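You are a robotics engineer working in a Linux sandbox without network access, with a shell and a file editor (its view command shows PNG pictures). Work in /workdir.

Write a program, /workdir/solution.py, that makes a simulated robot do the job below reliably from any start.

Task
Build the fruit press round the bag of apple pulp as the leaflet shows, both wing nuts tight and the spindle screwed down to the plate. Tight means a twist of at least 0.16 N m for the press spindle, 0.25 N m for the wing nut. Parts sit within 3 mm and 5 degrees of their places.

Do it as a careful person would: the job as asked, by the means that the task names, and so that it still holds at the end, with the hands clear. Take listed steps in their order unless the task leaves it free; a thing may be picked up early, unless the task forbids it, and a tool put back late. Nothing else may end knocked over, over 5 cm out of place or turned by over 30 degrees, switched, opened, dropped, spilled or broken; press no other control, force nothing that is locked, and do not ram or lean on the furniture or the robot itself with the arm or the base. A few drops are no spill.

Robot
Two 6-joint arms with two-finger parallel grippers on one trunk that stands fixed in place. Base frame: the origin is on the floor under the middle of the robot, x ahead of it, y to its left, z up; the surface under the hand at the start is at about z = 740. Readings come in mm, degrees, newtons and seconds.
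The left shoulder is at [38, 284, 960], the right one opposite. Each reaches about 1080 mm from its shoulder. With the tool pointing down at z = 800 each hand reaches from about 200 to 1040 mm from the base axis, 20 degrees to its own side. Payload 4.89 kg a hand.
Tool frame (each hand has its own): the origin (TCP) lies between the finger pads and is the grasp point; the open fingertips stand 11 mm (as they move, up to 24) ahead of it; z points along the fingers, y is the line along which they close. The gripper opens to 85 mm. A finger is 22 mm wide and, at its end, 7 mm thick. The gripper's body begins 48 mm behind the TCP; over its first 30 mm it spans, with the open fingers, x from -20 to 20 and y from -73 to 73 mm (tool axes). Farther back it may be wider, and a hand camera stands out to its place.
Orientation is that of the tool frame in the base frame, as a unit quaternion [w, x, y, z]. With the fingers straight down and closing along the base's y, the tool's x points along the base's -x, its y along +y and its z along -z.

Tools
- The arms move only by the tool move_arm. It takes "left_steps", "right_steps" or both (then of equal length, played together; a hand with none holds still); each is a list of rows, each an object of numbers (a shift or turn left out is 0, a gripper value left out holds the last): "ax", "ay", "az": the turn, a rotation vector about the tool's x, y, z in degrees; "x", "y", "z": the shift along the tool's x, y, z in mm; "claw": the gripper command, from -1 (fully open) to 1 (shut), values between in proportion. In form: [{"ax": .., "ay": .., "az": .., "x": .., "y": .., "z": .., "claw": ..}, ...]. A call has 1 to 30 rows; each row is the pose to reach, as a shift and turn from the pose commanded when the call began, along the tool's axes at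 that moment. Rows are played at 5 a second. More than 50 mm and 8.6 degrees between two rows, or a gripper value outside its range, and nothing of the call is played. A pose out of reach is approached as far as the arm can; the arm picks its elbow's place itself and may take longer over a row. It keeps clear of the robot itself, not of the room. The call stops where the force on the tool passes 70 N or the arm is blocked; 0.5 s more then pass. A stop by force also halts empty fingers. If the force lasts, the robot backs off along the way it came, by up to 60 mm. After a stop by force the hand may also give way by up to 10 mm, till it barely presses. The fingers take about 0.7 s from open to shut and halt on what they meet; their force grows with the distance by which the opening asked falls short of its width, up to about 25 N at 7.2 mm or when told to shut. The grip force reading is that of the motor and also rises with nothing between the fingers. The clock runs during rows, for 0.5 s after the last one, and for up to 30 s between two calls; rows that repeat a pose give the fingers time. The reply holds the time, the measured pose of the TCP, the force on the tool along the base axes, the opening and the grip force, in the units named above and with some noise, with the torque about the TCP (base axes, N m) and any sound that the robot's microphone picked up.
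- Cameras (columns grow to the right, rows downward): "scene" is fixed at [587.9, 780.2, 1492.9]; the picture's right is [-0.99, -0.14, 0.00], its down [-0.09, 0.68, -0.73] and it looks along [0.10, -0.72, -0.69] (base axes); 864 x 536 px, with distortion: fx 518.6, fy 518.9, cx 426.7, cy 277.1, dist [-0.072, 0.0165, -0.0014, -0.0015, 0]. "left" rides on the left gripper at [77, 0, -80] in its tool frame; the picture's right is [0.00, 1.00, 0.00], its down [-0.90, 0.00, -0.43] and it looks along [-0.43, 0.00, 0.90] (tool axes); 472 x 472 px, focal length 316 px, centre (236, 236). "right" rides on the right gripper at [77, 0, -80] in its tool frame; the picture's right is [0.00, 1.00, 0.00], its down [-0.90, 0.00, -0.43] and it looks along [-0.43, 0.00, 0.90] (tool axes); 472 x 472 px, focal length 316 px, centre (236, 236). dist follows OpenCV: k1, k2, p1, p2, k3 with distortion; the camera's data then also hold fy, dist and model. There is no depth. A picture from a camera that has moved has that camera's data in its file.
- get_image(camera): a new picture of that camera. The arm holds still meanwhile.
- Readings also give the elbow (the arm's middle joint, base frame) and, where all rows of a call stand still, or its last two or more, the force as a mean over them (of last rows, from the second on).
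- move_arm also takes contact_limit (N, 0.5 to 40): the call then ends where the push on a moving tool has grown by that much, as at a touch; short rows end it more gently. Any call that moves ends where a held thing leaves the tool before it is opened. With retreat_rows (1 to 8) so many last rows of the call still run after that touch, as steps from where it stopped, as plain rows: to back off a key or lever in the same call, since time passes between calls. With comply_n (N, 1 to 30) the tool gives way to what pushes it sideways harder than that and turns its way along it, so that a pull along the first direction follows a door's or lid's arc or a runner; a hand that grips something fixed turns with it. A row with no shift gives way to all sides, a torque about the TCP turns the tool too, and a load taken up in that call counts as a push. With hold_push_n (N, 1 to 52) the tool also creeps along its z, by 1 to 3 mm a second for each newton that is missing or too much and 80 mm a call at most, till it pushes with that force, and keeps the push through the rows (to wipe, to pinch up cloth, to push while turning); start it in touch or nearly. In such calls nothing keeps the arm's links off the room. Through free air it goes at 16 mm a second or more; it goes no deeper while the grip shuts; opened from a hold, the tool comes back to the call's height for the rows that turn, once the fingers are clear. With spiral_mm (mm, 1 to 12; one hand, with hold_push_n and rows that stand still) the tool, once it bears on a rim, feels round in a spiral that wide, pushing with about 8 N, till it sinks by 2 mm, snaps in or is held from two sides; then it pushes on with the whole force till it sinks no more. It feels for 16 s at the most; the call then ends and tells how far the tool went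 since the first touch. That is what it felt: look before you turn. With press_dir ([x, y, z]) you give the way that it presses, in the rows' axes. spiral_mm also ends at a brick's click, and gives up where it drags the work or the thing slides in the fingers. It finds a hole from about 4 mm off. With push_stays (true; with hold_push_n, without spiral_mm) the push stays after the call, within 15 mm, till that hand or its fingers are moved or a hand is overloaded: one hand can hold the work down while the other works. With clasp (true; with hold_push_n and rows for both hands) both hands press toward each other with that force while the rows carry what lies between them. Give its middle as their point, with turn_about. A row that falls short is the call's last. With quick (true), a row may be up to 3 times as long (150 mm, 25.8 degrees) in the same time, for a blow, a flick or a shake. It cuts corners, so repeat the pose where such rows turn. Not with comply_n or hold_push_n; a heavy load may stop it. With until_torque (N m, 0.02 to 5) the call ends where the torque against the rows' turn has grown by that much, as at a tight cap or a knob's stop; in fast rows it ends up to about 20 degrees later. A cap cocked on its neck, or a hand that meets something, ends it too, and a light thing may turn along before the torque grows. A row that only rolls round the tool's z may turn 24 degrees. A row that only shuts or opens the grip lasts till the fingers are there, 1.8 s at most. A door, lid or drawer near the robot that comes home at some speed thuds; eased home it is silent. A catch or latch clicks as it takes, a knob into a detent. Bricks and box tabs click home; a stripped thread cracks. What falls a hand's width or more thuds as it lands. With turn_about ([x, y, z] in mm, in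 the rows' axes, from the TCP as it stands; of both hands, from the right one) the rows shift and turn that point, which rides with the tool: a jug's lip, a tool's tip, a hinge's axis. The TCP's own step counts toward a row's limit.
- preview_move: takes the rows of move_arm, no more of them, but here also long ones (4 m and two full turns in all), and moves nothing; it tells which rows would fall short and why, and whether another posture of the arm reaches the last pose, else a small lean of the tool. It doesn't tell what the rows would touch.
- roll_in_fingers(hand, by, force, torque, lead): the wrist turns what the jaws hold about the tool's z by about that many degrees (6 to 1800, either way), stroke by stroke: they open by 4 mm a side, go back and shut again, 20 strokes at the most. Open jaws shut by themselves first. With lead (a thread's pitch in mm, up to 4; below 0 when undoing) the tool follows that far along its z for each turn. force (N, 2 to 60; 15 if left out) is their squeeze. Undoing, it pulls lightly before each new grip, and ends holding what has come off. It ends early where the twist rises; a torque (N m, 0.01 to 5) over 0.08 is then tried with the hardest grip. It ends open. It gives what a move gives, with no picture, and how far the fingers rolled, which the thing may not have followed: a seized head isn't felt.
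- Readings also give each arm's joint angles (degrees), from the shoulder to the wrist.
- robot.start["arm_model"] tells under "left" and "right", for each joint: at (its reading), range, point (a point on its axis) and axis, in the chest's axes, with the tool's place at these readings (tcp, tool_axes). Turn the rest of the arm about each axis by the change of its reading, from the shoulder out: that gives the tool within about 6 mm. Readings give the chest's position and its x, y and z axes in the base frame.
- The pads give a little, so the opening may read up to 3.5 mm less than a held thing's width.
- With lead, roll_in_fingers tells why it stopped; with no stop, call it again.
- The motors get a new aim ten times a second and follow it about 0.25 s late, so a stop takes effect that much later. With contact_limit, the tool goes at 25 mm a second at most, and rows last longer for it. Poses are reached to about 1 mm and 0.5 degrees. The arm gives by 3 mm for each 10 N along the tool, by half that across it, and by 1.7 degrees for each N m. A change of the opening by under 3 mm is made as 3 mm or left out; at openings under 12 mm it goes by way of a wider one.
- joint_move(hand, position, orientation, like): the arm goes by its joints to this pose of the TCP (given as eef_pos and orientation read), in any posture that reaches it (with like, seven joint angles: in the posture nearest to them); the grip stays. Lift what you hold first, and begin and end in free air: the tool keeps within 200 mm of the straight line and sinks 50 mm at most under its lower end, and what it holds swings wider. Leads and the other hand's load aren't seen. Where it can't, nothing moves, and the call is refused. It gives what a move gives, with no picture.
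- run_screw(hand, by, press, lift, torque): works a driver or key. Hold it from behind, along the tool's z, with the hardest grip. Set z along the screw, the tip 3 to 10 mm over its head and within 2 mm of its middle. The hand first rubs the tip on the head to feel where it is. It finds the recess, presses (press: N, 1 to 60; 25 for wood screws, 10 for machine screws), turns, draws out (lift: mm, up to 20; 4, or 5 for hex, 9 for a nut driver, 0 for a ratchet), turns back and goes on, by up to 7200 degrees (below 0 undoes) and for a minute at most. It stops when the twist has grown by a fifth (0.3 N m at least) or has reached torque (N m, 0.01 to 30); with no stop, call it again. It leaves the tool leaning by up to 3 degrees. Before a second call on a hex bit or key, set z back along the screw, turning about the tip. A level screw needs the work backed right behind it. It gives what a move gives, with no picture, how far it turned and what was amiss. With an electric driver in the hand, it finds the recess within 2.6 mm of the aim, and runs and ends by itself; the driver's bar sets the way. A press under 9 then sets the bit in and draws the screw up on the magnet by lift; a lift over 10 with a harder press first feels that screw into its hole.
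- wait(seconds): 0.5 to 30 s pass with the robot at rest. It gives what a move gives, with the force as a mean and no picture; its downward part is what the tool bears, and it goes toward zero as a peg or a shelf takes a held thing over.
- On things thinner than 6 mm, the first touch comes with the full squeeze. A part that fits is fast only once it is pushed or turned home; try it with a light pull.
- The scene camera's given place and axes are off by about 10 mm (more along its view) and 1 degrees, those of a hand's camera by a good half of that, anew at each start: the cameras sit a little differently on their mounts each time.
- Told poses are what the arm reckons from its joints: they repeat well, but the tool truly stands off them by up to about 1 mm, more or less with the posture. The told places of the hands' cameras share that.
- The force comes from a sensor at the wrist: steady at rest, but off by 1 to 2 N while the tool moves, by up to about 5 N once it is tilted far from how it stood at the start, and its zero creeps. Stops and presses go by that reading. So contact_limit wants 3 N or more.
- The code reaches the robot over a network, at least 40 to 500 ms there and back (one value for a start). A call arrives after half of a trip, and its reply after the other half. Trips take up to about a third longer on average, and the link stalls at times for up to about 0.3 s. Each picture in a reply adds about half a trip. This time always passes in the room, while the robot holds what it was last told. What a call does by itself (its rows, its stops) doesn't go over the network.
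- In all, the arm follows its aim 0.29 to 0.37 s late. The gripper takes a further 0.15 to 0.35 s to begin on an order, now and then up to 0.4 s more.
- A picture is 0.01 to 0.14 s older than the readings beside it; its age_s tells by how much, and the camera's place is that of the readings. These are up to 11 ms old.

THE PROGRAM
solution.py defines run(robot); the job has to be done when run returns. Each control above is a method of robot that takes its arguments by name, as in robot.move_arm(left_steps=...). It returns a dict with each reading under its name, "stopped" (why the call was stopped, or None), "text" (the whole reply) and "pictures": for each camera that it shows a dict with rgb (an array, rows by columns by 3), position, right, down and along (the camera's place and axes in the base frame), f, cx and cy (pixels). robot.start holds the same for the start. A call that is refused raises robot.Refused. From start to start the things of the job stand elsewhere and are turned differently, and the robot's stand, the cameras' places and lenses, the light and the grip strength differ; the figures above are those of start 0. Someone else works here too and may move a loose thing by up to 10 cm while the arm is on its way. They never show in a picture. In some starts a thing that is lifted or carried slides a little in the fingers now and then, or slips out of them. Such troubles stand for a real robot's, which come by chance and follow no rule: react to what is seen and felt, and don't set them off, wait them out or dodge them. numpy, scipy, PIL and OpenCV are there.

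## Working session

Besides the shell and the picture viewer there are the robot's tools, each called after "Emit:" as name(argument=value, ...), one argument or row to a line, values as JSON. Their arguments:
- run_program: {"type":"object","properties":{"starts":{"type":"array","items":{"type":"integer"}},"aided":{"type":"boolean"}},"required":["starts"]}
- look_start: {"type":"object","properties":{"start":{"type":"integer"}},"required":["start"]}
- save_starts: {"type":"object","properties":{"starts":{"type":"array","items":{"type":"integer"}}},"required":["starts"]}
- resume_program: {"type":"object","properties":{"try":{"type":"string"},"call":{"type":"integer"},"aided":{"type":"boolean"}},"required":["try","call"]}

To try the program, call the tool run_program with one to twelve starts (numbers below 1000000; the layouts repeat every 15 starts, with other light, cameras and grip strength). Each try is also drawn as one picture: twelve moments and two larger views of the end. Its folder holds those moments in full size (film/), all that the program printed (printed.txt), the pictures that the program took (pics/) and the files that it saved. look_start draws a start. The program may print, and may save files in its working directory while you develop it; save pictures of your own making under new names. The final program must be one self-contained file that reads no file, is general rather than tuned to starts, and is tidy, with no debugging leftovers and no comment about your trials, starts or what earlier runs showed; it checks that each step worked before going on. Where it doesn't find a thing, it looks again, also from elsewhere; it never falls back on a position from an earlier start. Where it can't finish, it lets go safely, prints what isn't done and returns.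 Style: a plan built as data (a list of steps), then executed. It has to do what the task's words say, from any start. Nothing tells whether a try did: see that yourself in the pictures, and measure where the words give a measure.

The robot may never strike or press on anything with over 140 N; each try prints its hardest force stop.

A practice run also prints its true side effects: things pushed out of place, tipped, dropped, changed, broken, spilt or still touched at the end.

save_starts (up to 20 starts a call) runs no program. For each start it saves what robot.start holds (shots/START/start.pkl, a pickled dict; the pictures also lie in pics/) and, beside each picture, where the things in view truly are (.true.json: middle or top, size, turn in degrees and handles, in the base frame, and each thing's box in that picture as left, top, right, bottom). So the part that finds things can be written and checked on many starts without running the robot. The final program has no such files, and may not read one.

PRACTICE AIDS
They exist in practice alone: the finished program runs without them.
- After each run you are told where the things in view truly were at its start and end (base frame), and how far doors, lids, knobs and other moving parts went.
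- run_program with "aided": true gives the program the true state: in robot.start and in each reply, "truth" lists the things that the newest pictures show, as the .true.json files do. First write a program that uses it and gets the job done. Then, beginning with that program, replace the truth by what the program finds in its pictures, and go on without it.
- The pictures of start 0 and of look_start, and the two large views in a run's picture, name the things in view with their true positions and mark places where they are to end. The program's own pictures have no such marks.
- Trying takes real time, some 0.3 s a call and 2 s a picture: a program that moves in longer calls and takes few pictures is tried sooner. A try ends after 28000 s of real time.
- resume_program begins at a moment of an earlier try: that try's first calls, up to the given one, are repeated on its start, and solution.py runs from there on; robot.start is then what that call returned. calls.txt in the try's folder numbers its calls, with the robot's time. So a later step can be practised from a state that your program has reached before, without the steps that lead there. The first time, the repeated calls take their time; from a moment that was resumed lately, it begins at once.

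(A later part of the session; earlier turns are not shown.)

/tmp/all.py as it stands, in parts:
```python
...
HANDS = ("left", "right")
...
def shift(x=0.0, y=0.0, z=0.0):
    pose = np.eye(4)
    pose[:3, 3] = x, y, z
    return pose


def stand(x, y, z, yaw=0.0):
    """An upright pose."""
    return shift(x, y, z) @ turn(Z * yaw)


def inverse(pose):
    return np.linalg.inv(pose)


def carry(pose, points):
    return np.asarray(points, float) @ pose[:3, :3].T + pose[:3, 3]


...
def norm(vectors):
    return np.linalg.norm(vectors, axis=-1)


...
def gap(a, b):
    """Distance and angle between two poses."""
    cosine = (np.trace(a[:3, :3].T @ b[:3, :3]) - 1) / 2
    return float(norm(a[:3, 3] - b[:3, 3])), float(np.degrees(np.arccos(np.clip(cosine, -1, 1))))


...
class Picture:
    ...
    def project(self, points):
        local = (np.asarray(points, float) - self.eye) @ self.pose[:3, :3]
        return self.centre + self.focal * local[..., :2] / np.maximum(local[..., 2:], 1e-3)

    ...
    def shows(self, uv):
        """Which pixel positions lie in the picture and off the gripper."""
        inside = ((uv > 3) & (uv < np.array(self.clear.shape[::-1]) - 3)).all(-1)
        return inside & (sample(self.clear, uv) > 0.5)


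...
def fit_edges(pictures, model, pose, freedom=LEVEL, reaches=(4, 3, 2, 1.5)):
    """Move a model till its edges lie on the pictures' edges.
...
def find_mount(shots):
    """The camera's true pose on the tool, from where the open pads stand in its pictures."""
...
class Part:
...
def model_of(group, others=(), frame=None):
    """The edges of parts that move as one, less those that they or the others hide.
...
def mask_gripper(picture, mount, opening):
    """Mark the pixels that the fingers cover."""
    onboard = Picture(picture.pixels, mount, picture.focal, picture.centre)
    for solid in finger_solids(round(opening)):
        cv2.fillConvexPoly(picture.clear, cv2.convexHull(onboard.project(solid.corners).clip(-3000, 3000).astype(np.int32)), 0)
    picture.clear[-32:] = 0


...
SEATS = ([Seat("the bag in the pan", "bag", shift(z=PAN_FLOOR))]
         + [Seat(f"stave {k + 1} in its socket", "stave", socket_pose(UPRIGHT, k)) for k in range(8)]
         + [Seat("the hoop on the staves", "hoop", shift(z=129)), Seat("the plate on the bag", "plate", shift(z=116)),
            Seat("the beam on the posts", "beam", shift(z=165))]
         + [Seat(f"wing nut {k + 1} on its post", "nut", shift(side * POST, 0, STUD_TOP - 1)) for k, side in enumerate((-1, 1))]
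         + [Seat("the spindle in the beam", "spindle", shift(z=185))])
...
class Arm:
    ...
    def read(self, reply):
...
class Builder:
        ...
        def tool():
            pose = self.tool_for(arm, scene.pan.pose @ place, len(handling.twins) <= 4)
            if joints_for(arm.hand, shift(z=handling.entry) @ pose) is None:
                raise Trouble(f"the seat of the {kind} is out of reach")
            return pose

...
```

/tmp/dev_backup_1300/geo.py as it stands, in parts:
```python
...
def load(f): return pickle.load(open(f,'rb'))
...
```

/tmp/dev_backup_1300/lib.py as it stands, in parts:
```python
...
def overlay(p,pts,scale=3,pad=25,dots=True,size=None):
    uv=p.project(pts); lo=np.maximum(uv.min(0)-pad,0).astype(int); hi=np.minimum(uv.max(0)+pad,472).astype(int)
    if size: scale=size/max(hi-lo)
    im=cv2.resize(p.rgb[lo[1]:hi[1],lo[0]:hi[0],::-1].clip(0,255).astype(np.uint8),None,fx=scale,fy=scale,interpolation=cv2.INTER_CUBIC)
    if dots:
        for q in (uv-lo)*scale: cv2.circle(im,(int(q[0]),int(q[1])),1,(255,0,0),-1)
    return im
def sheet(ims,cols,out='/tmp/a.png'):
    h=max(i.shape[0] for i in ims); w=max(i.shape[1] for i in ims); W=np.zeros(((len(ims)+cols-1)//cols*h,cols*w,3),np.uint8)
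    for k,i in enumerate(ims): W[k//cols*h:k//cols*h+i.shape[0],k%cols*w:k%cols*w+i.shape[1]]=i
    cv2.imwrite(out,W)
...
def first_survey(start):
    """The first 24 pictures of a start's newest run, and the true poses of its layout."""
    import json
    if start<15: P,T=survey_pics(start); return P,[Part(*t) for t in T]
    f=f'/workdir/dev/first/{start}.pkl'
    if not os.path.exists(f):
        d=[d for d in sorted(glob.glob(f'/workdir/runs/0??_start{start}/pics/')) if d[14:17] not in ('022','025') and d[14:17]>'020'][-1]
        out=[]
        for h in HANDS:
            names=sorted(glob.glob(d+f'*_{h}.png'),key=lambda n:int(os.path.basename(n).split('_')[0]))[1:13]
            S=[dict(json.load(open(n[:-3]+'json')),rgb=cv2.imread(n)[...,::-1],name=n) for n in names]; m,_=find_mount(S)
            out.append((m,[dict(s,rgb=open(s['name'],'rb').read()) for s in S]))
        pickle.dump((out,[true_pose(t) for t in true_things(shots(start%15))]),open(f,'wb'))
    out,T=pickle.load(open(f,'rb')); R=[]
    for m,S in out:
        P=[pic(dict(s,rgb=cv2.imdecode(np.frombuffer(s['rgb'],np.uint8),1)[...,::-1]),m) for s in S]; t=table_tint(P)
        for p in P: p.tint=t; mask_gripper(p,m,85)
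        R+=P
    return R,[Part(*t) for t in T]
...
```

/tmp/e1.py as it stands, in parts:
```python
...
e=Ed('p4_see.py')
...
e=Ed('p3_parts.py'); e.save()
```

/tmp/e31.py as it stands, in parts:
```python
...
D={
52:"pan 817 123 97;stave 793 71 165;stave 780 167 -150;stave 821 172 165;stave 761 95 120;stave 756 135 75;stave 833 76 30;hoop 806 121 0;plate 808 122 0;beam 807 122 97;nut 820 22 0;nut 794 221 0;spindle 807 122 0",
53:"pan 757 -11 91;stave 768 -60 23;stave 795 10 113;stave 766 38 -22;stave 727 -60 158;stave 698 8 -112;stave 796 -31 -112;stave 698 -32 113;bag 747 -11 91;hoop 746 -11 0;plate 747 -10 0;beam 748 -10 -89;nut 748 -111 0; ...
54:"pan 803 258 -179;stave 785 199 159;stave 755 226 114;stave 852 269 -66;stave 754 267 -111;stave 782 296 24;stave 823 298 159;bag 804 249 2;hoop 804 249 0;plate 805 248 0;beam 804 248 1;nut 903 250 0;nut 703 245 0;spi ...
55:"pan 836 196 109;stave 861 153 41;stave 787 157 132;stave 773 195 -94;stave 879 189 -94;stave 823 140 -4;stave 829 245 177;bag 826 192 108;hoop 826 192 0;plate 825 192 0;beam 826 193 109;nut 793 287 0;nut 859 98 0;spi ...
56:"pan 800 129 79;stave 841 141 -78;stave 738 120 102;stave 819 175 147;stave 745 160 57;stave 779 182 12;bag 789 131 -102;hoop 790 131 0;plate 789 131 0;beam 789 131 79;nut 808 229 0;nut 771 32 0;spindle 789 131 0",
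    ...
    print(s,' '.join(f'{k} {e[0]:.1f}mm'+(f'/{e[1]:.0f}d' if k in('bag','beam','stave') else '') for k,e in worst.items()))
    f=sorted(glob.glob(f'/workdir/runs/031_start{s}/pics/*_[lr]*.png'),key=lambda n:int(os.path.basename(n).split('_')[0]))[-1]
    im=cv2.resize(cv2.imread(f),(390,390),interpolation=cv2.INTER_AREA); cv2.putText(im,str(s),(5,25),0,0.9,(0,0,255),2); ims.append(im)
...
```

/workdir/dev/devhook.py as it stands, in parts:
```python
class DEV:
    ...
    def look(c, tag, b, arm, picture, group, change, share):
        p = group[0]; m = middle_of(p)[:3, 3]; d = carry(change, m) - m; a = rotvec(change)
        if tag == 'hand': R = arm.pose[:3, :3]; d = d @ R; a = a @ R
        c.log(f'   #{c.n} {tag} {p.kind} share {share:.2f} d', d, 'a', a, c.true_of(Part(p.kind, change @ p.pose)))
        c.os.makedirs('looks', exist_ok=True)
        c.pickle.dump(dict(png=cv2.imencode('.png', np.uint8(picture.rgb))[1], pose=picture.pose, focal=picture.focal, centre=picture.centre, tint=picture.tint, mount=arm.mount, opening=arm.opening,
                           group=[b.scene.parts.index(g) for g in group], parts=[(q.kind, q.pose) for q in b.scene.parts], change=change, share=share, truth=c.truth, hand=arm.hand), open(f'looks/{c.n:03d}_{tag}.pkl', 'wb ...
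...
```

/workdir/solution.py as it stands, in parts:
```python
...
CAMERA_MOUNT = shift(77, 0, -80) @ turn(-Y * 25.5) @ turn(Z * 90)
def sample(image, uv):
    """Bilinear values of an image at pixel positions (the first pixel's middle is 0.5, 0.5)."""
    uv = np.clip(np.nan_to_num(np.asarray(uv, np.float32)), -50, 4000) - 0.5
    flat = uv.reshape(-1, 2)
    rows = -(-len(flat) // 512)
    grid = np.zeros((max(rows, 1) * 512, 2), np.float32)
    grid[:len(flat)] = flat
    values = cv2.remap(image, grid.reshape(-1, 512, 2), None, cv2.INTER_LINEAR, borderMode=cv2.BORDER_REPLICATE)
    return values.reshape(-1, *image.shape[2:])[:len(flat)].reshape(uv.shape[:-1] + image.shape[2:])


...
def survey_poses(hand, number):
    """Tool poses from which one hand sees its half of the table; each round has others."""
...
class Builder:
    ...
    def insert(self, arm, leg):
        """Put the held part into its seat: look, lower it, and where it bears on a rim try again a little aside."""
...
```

View /tmp/a.png

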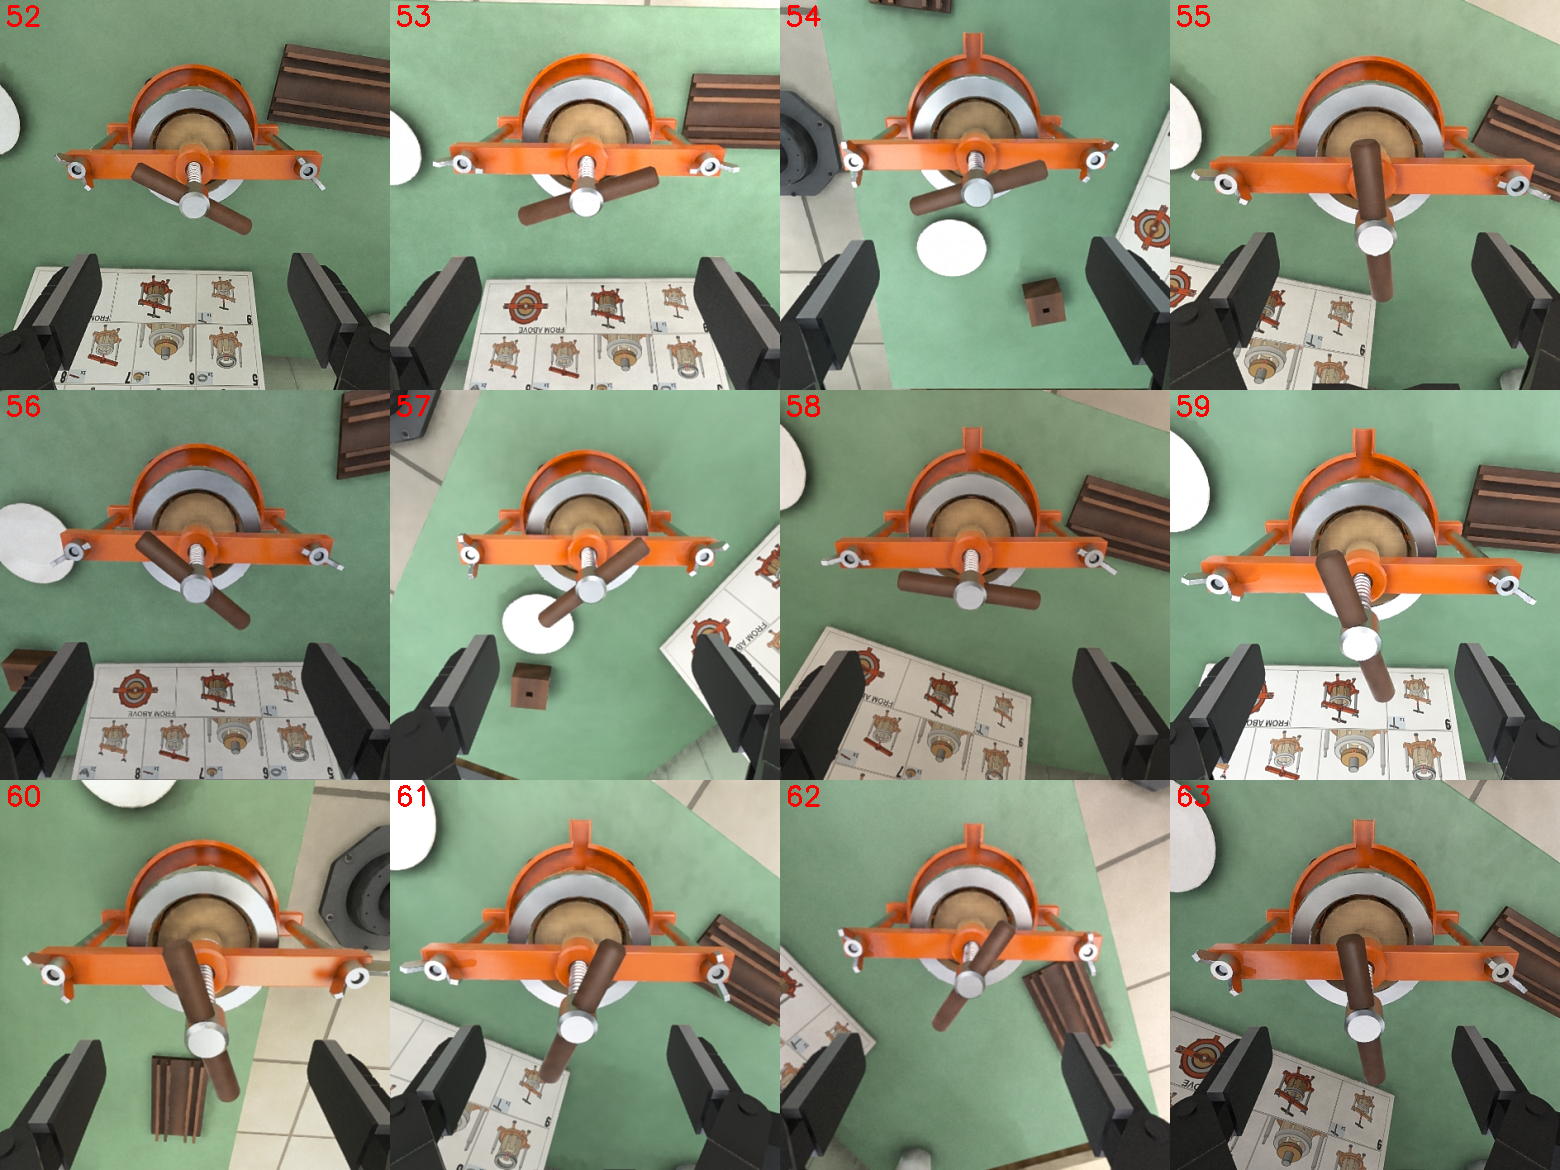

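```bash
cd /workdir/dev; cat > /tmp/e32.py <<'E'
exec(open('/tmp/e31.py').read().split('ims=[]')[0])
import json
ims=[]
for s,t in D.items():
    r=t.split(';')[0].split(); pan=stand(float(r[1]),float(r[2]),740,float(r[3]))@shift(0,10.3,0); d=f'/workdir/runs/031_start{s}/pics/'; best=None
    parts=[Part(q.kind,pan@q.pose) for q in SEATS[:9]]; press=[Part('pan',pan)]+parts
    for h in HANDS:
        names=sorted(glob.glob(d+f'*_{h}.png'),key=lambda n:int(os.path.basename(n).split('_')[0]))[1:]
        S=[dict(json.load(open(n[:-3]+'json')),rgb=cv2.imread(n)[...,::-1],name=n) for n in names]; m,_=find_mount(S[:12])
        for sh in S[12:]:
            p=pic(sh,m)
            if not p.shows(p.project(np.array([q.pose[:3,3]+92*Z for q in parts[1:]]))).all() or norm(p.eye-pan[:3,3])>380: continue
            pose,share=fit_edges([p],model_of(parts[1:],press,pan),pan,(2,2,.5,0,0,1),(5,3,2))
            if best is None or share>best[0]: best=(share,p,pose,sh['name'])
    share,p,pose,name=best; moved=[Part(q.kind,pose@inverse(pan)@q.pose) for q in press]
    each=[fit_edges([p],model_of([q],moved),q.pose,(1,1,.5,0,0,2),(3,2)) for q in moved[2:]]
    print(s,os.path.basename(name),f'{share:.2f}','share',[round(e[1],2) for e in each],'max off %.1f mm'%max(gap(e[0],q.pose)[0] for e,q in zip(each,moved[2:])),flush=True)
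    im=overlay(p,carry(pan,np.array([[x,y,z] for x in(-70,70) for y in(-70,70) for z in(60,142)])),pad=0,dots=False,size=330); cv2.putText(im,str(s),(5,25),0,0.9,(255,0,0),2); ims.append(im)
sheet(ims,4)
E
OMP_NUM_THREADS=1 python /tmp/e32.py
```

```text
52 340_left.png 0.73 share [0.85, 0.85, 0.87, 0.7, 0.94, 0.88, 0.57, 0.51] max off 0.6 mm
53 286_left.png 0.72 share [0.73, 0.86, 0.79, 0.76, 0.92, 0.78, 0.63, 0.66] max off 1.2 mm
54 253_left.png 0.72 share [0.91, 0.85, 0.86, 0.94, 0.81, 0.69, 0.66, 0.47] max off 0.6 mm
55 289_left.png 0.74 share [0.93, 0.78, 0.87, 0.91, 0.92, 0.8, 0.62, 0.58] max off 0.4 mm
56 246_left.png 0.76 share [0.87, 0.85, 0.86, 0.81, 1.0, 0.88, 0.71, 0.48] max off 0.5 mm
57 300_left.png 0.72 share [0.78, 0.9, 0.76, 0.82, 0.89, 0.83, 0.81, 0.52] max off 0.8 mm
58 283_left.png 0.77 share [0.82, 0.88, 0.82, 0.79, 0.85, 0.76, 0.9, 0.47] max off 0.3 mm
59 254_left.png 0.73 share [0.7, 0.84, 0.86, 0.81, 0.87, 0.83, 0.81, 0.61] max off 1.0 mm
60 266_left.png 0.77 share [0.7, 0.9, 0.85, 0.83, 0.94, 0.73, 0.85, 0.43] max off 0.5 mm
61 328_left.png 0.70 share [0.6, 0.82, 0.79, 0.89, 0.84, 0.71, 0.85, 0.55] max off 0.7 mm
62 298_left.png 0.71 share [0.75, 0.85, 0.86, 0.71, 0.8, 0.9, 0.89, 0.62] max off 0.8 mm
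63 259_left.png 0.70 share [0.95, 0.94, 0.76, 0.97, 0.9, 0.81, 0.47, 0.41] max off 1.1 mm
```

View /tmp/a.png

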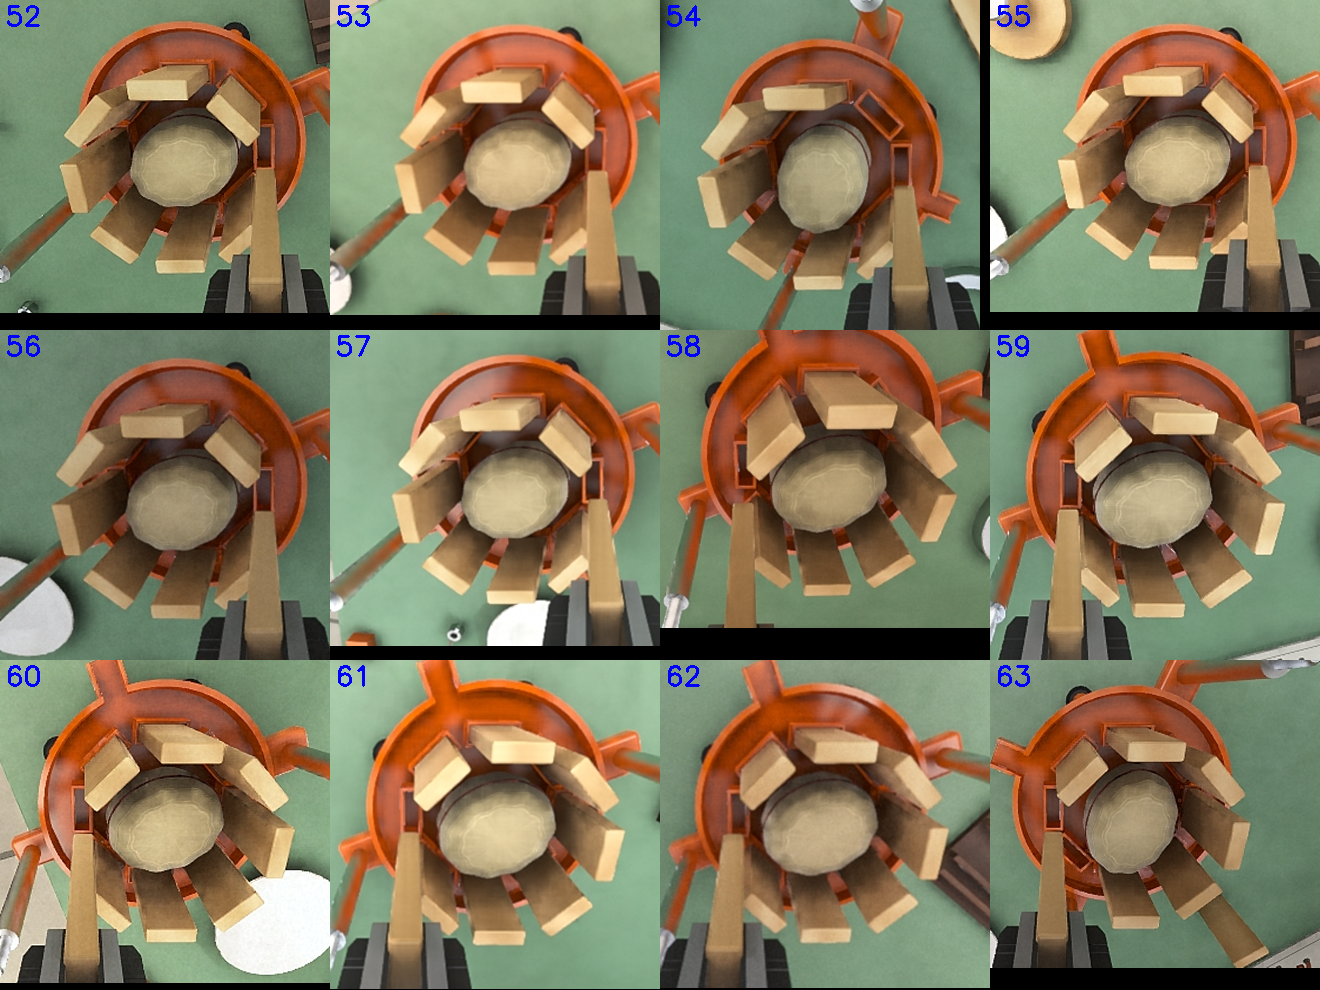

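```bash
cd /workdir/dev; cat > /tmp/e33.py <<'E'
exec(open('/tmp/e31.py').read().split('ims=[]')[0])
import json
ims=[]; after={52:340,53:286,54:253,55:289,56:246,57:300,58:283,59:254,60:266,61:328,62:298,63:259}
for s,t in D.items():
    r=t.split(';')[0].split(); pan=stand(float(r[1]),float(r[2]),740,float(r[3]))@shift(0,10.3,0); d=f'/workdir/runs/031_start{s}/pics/'
    press=[Part('pan',pan)]+[Part(q.kind,pan@q.pose) for q in SEATS[:9]]; last=press[-1]; best=None
    names=sorted(glob.glob(d+'*_left.png'),key=lambda n:int(os.path.basename(n).split('_')[0]))[1:]
    load1=lambda n:dict(json.load(open(n[:-3]+'json')),rgb=cv2.imread(n)[...,::-1],name=n); m,_=find_mount([load1(n) for n in names[:12]])
    for n in [n for n in names if int(os.path.basename(n).split('_')[0])>after[s]][:14]:
        p=pic(load1(n),m); tool=p.pose@inverse(m)
        if norm((tool[:3,3]+tool[:3,2]*(tool[2,3]-870)/-tool[2,2]-last.pose[:3,3])[:2])<12 and 885<tool[2,3]<935: best=p,n
    p,n=best; mask_gripper(p,m,24); pose,_=fit_edges([p],model_of(press,(),pan),pan,(2,2,.5,0,0,1),(5,3,2)); moved=[Part(q.kind,pose@inverse(pan)@q.pose) for q in press]
    each=[fit_edges([p],model_of([q],moved),q.pose,(1,1,.5,0,0,2),(3,2)) for q in moved[2:]]
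    print(s,os.path.basename(n),[round(e[1],2) for e in each],'max off %.1f mm'%max(gap(e[0],q.pose)[0] for e,q in zip(each,moved[2:])),flush=True)
    im=overlay(p,carry(pan,np.array([[x,y,z] for x in(-62,62) for y in(-62,62) for z in(60,142)])),pad=0,dots=False,size=330); cv2.putText(im,str(s),(5,25),0,0.9,(255,0,0),2); ims.append(im)
sheet(ims,4)
E
OMP_NUM_THREADS=1 python /tmp/e33.py
```

```text
52 351_left.png [0.73, 0.81, 0.85, 0.75, 0.93, 0.88, 0.64, 0.84] max off 0.9 mm
53 299_left.png [0.77, 0.76, 0.89, 0.54, 1.0, 0.68, 0.64, 0.75] max off 0.7 mm
54 295_left.png [0.9, 0.6, 0.68, 0.81, 0.95, 1.0, 0.65, 0.86] max off 0.9 mm
55 300_left.png [0.83, 0.73, 0.82, 0.72, 0.93, 1.0, 0.62, 0.82] max off 0.5 mm
56 256_left.png [0.81, 0.84, 0.87, 0.74, 0.93, 0.88, 0.79, 0.8] max off 0.6 mm
57 309_left.png [0.8, 0.8, 0.75, 0.74, 0.9, 1.0, 0.63, 0.71] max off 0.9 mm
58 293_left.png [0.63, 1.0, 0.79, 0.71, 0.76, 0.64, 0.77, 0.63] max off 0.5 mm
59 263_left.png [0.9, 1.0, 0.87, 0.76, 0.86, 0.78, 0.79, 0.74] max off 0.6 mm
60 279_left.png [0.56, 0.94, 0.91, 0.72, 0.89, 0.79, 0.87, 0.67] max off 0.4 mm
61 342_left.png [0.67, 0.93, 0.89, 0.59, 0.81, 0.73, 0.77, 0.81] max off 0.5 mm
62 308_left.png [0.82, 1.0, 0.91, 0.6, 0.77, 0.73, 0.77, 0.77] max off 0.9 mm
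63 297_left.png [0.89, 0.74, 0.8, 0.9, 0.95, 0.89, 0.55, 0.76] max off 0.9 mm
```

View /tmp/a.png

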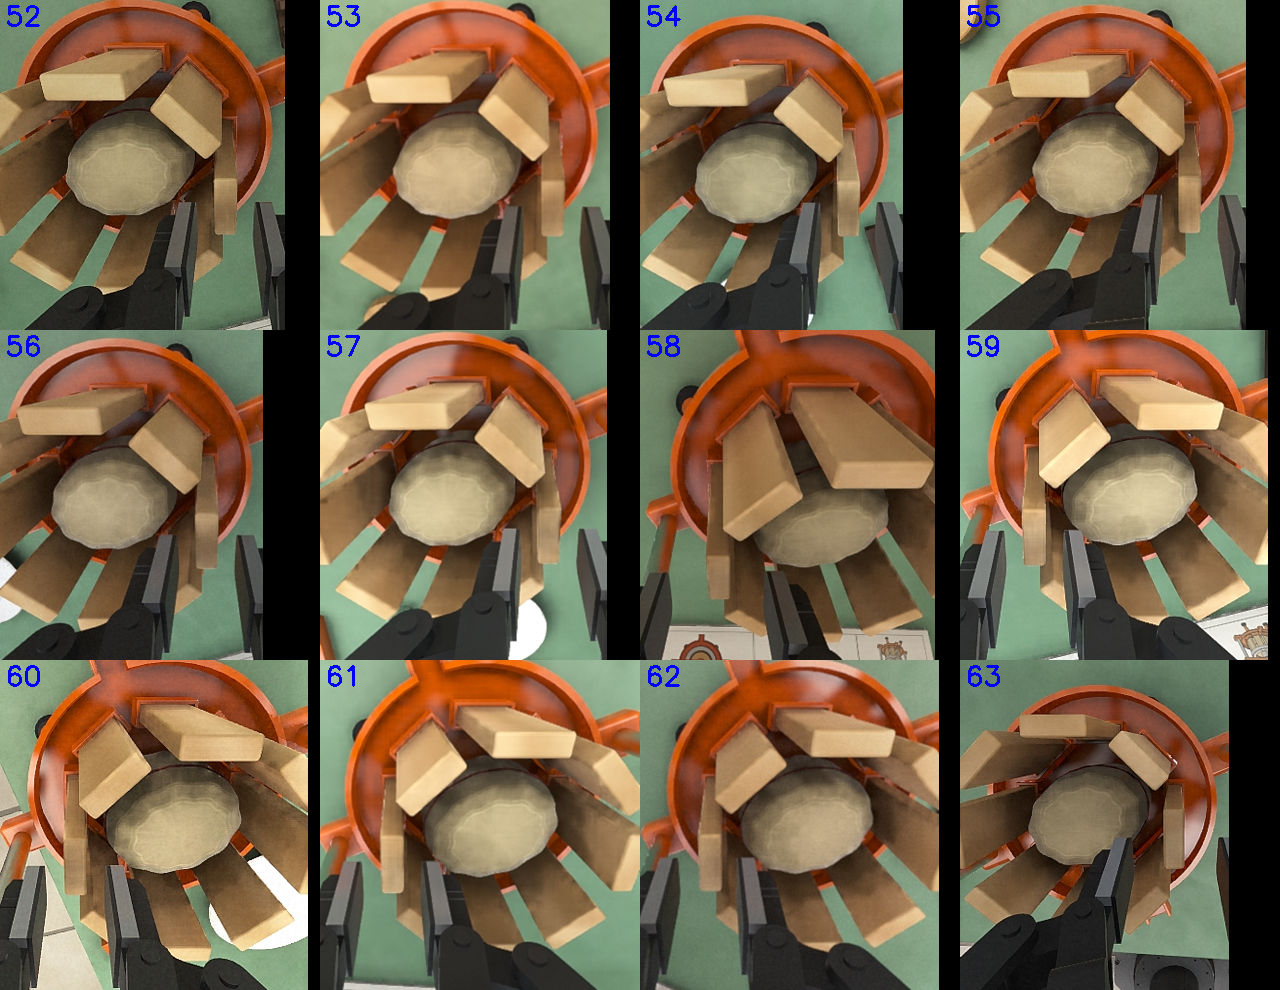

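```bash
cd /workdir/dev; cat > /tmp/e34.py <<'E'
import sys; sys.path.insert(0,'/workdir/dev')
from lib import *
import json
ims=[]
for s in (52,57,59,61):
    d=f'/workdir/runs/031_start{s}/'; times={int(l.split()[0]):l.split()[1] for l in open(d+'calls.txt') if l[0].isdigit()}
    names=[n for n in sorted(glob.glob(d+'pics/*_[lr]*.png'),key=lambda n:int(os.path.basename(n).split('_')[0])) if int(os.path.basename(n).split('_')[0])>0]
    views=np.array([carry(p,CAMERA_MOUNT[:3,3]) for h in HANDS for k in range(3) for p in survey_poses(h,k)])
    high=[norm(views-json.load(open(n[:-3]+'json'))['position']).min()<22 for n in names]
    for i in range(24,len(names)-8):
        if all(high[i:i+8]) and not high[i-1]:
            n=names[i-1]; k=int(os.path.basename(n).split('_')[0]); print(s,os.path.basename(n),times.get(k))
            im=cv2.resize(cv2.imread(n),(330,330),interpolation=cv2.INTER_AREA); cv2.putText(im,f'{s} #{k}',(5,25),0,0.8,(255,0,0),2); ims.append(im)
sheet(ims,4)
E
python /tmp/e34.py; cmp ../solution.py ../runs/031_start63/solution.py && echo same-as-tested; grep -n "open(\|pickle\|DEV\|#dev\|truth\|import os\|start [0-9]\|trial" ../solution.py | cut -c1-170
```

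```text
52 398_left.png 776.9
57 075_left.png 164.6
57 371_left.png 730.3
59 306_left.png 601.4
59 838_right.png 1535.2
61 076_left.png 165.1
61 387_left.png 811.2
61 485_right.png 1014.4
61 557_left.png 1169.5
61 789_left.png 1633.6
61 848_right.png 1752.3
same-as-tested
785:            trials = [(pose, (5, 5, 5, 0, 0, 10), 0.03) for pose in level_poses]
786:            trials += [(pose, ANYHOW, 0.1) for pose in level_poses + [anyhow @ turn(Z * roll) for roll in (0, 30, -30, 90)]]
787:            for pose, freedom, doubt in trials:
```

View /tmp/a.png

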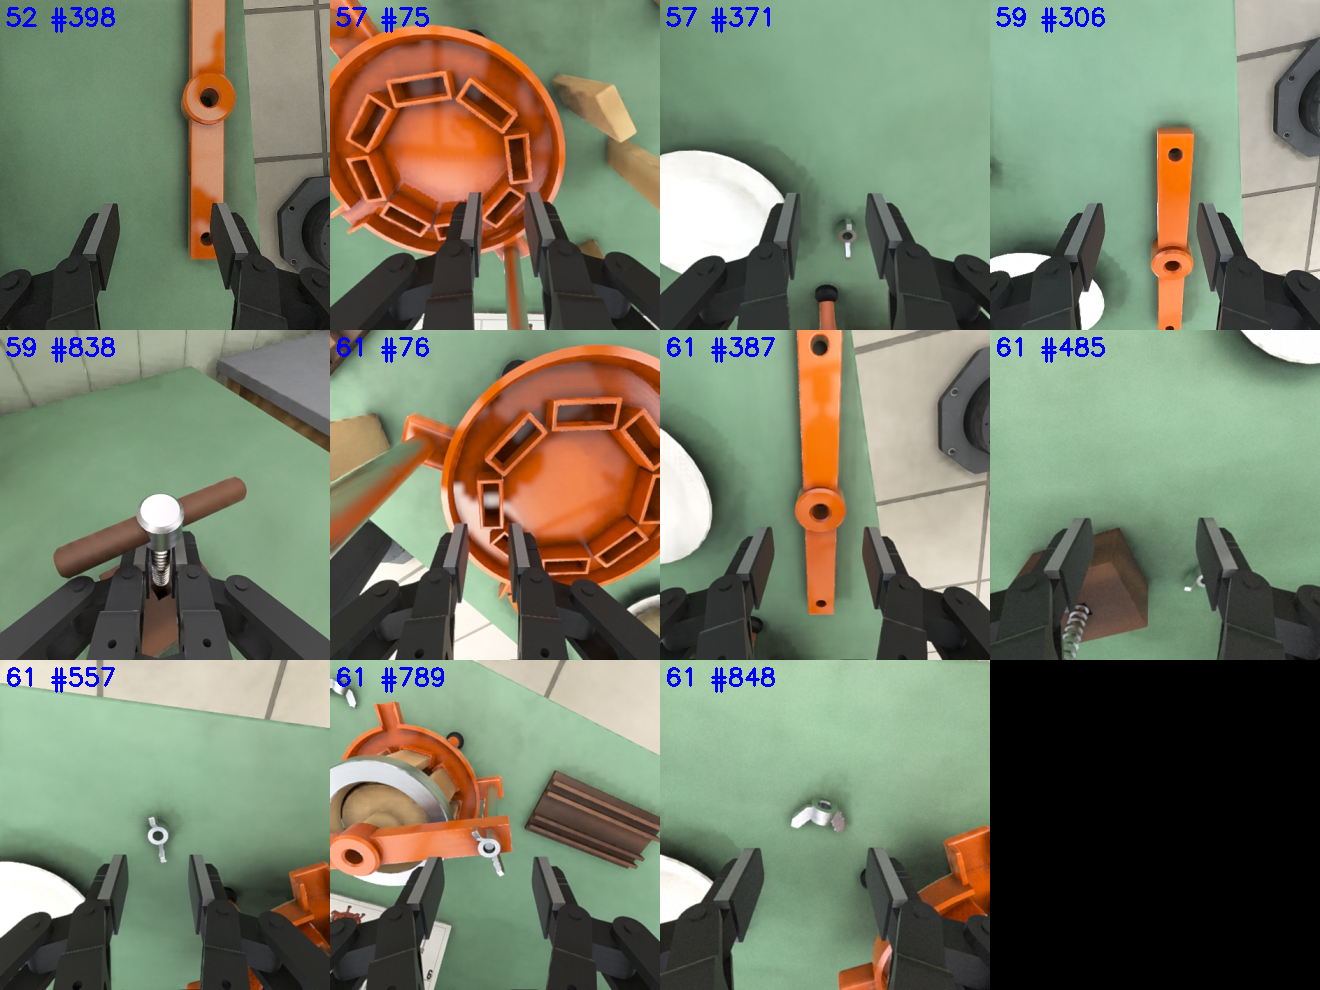

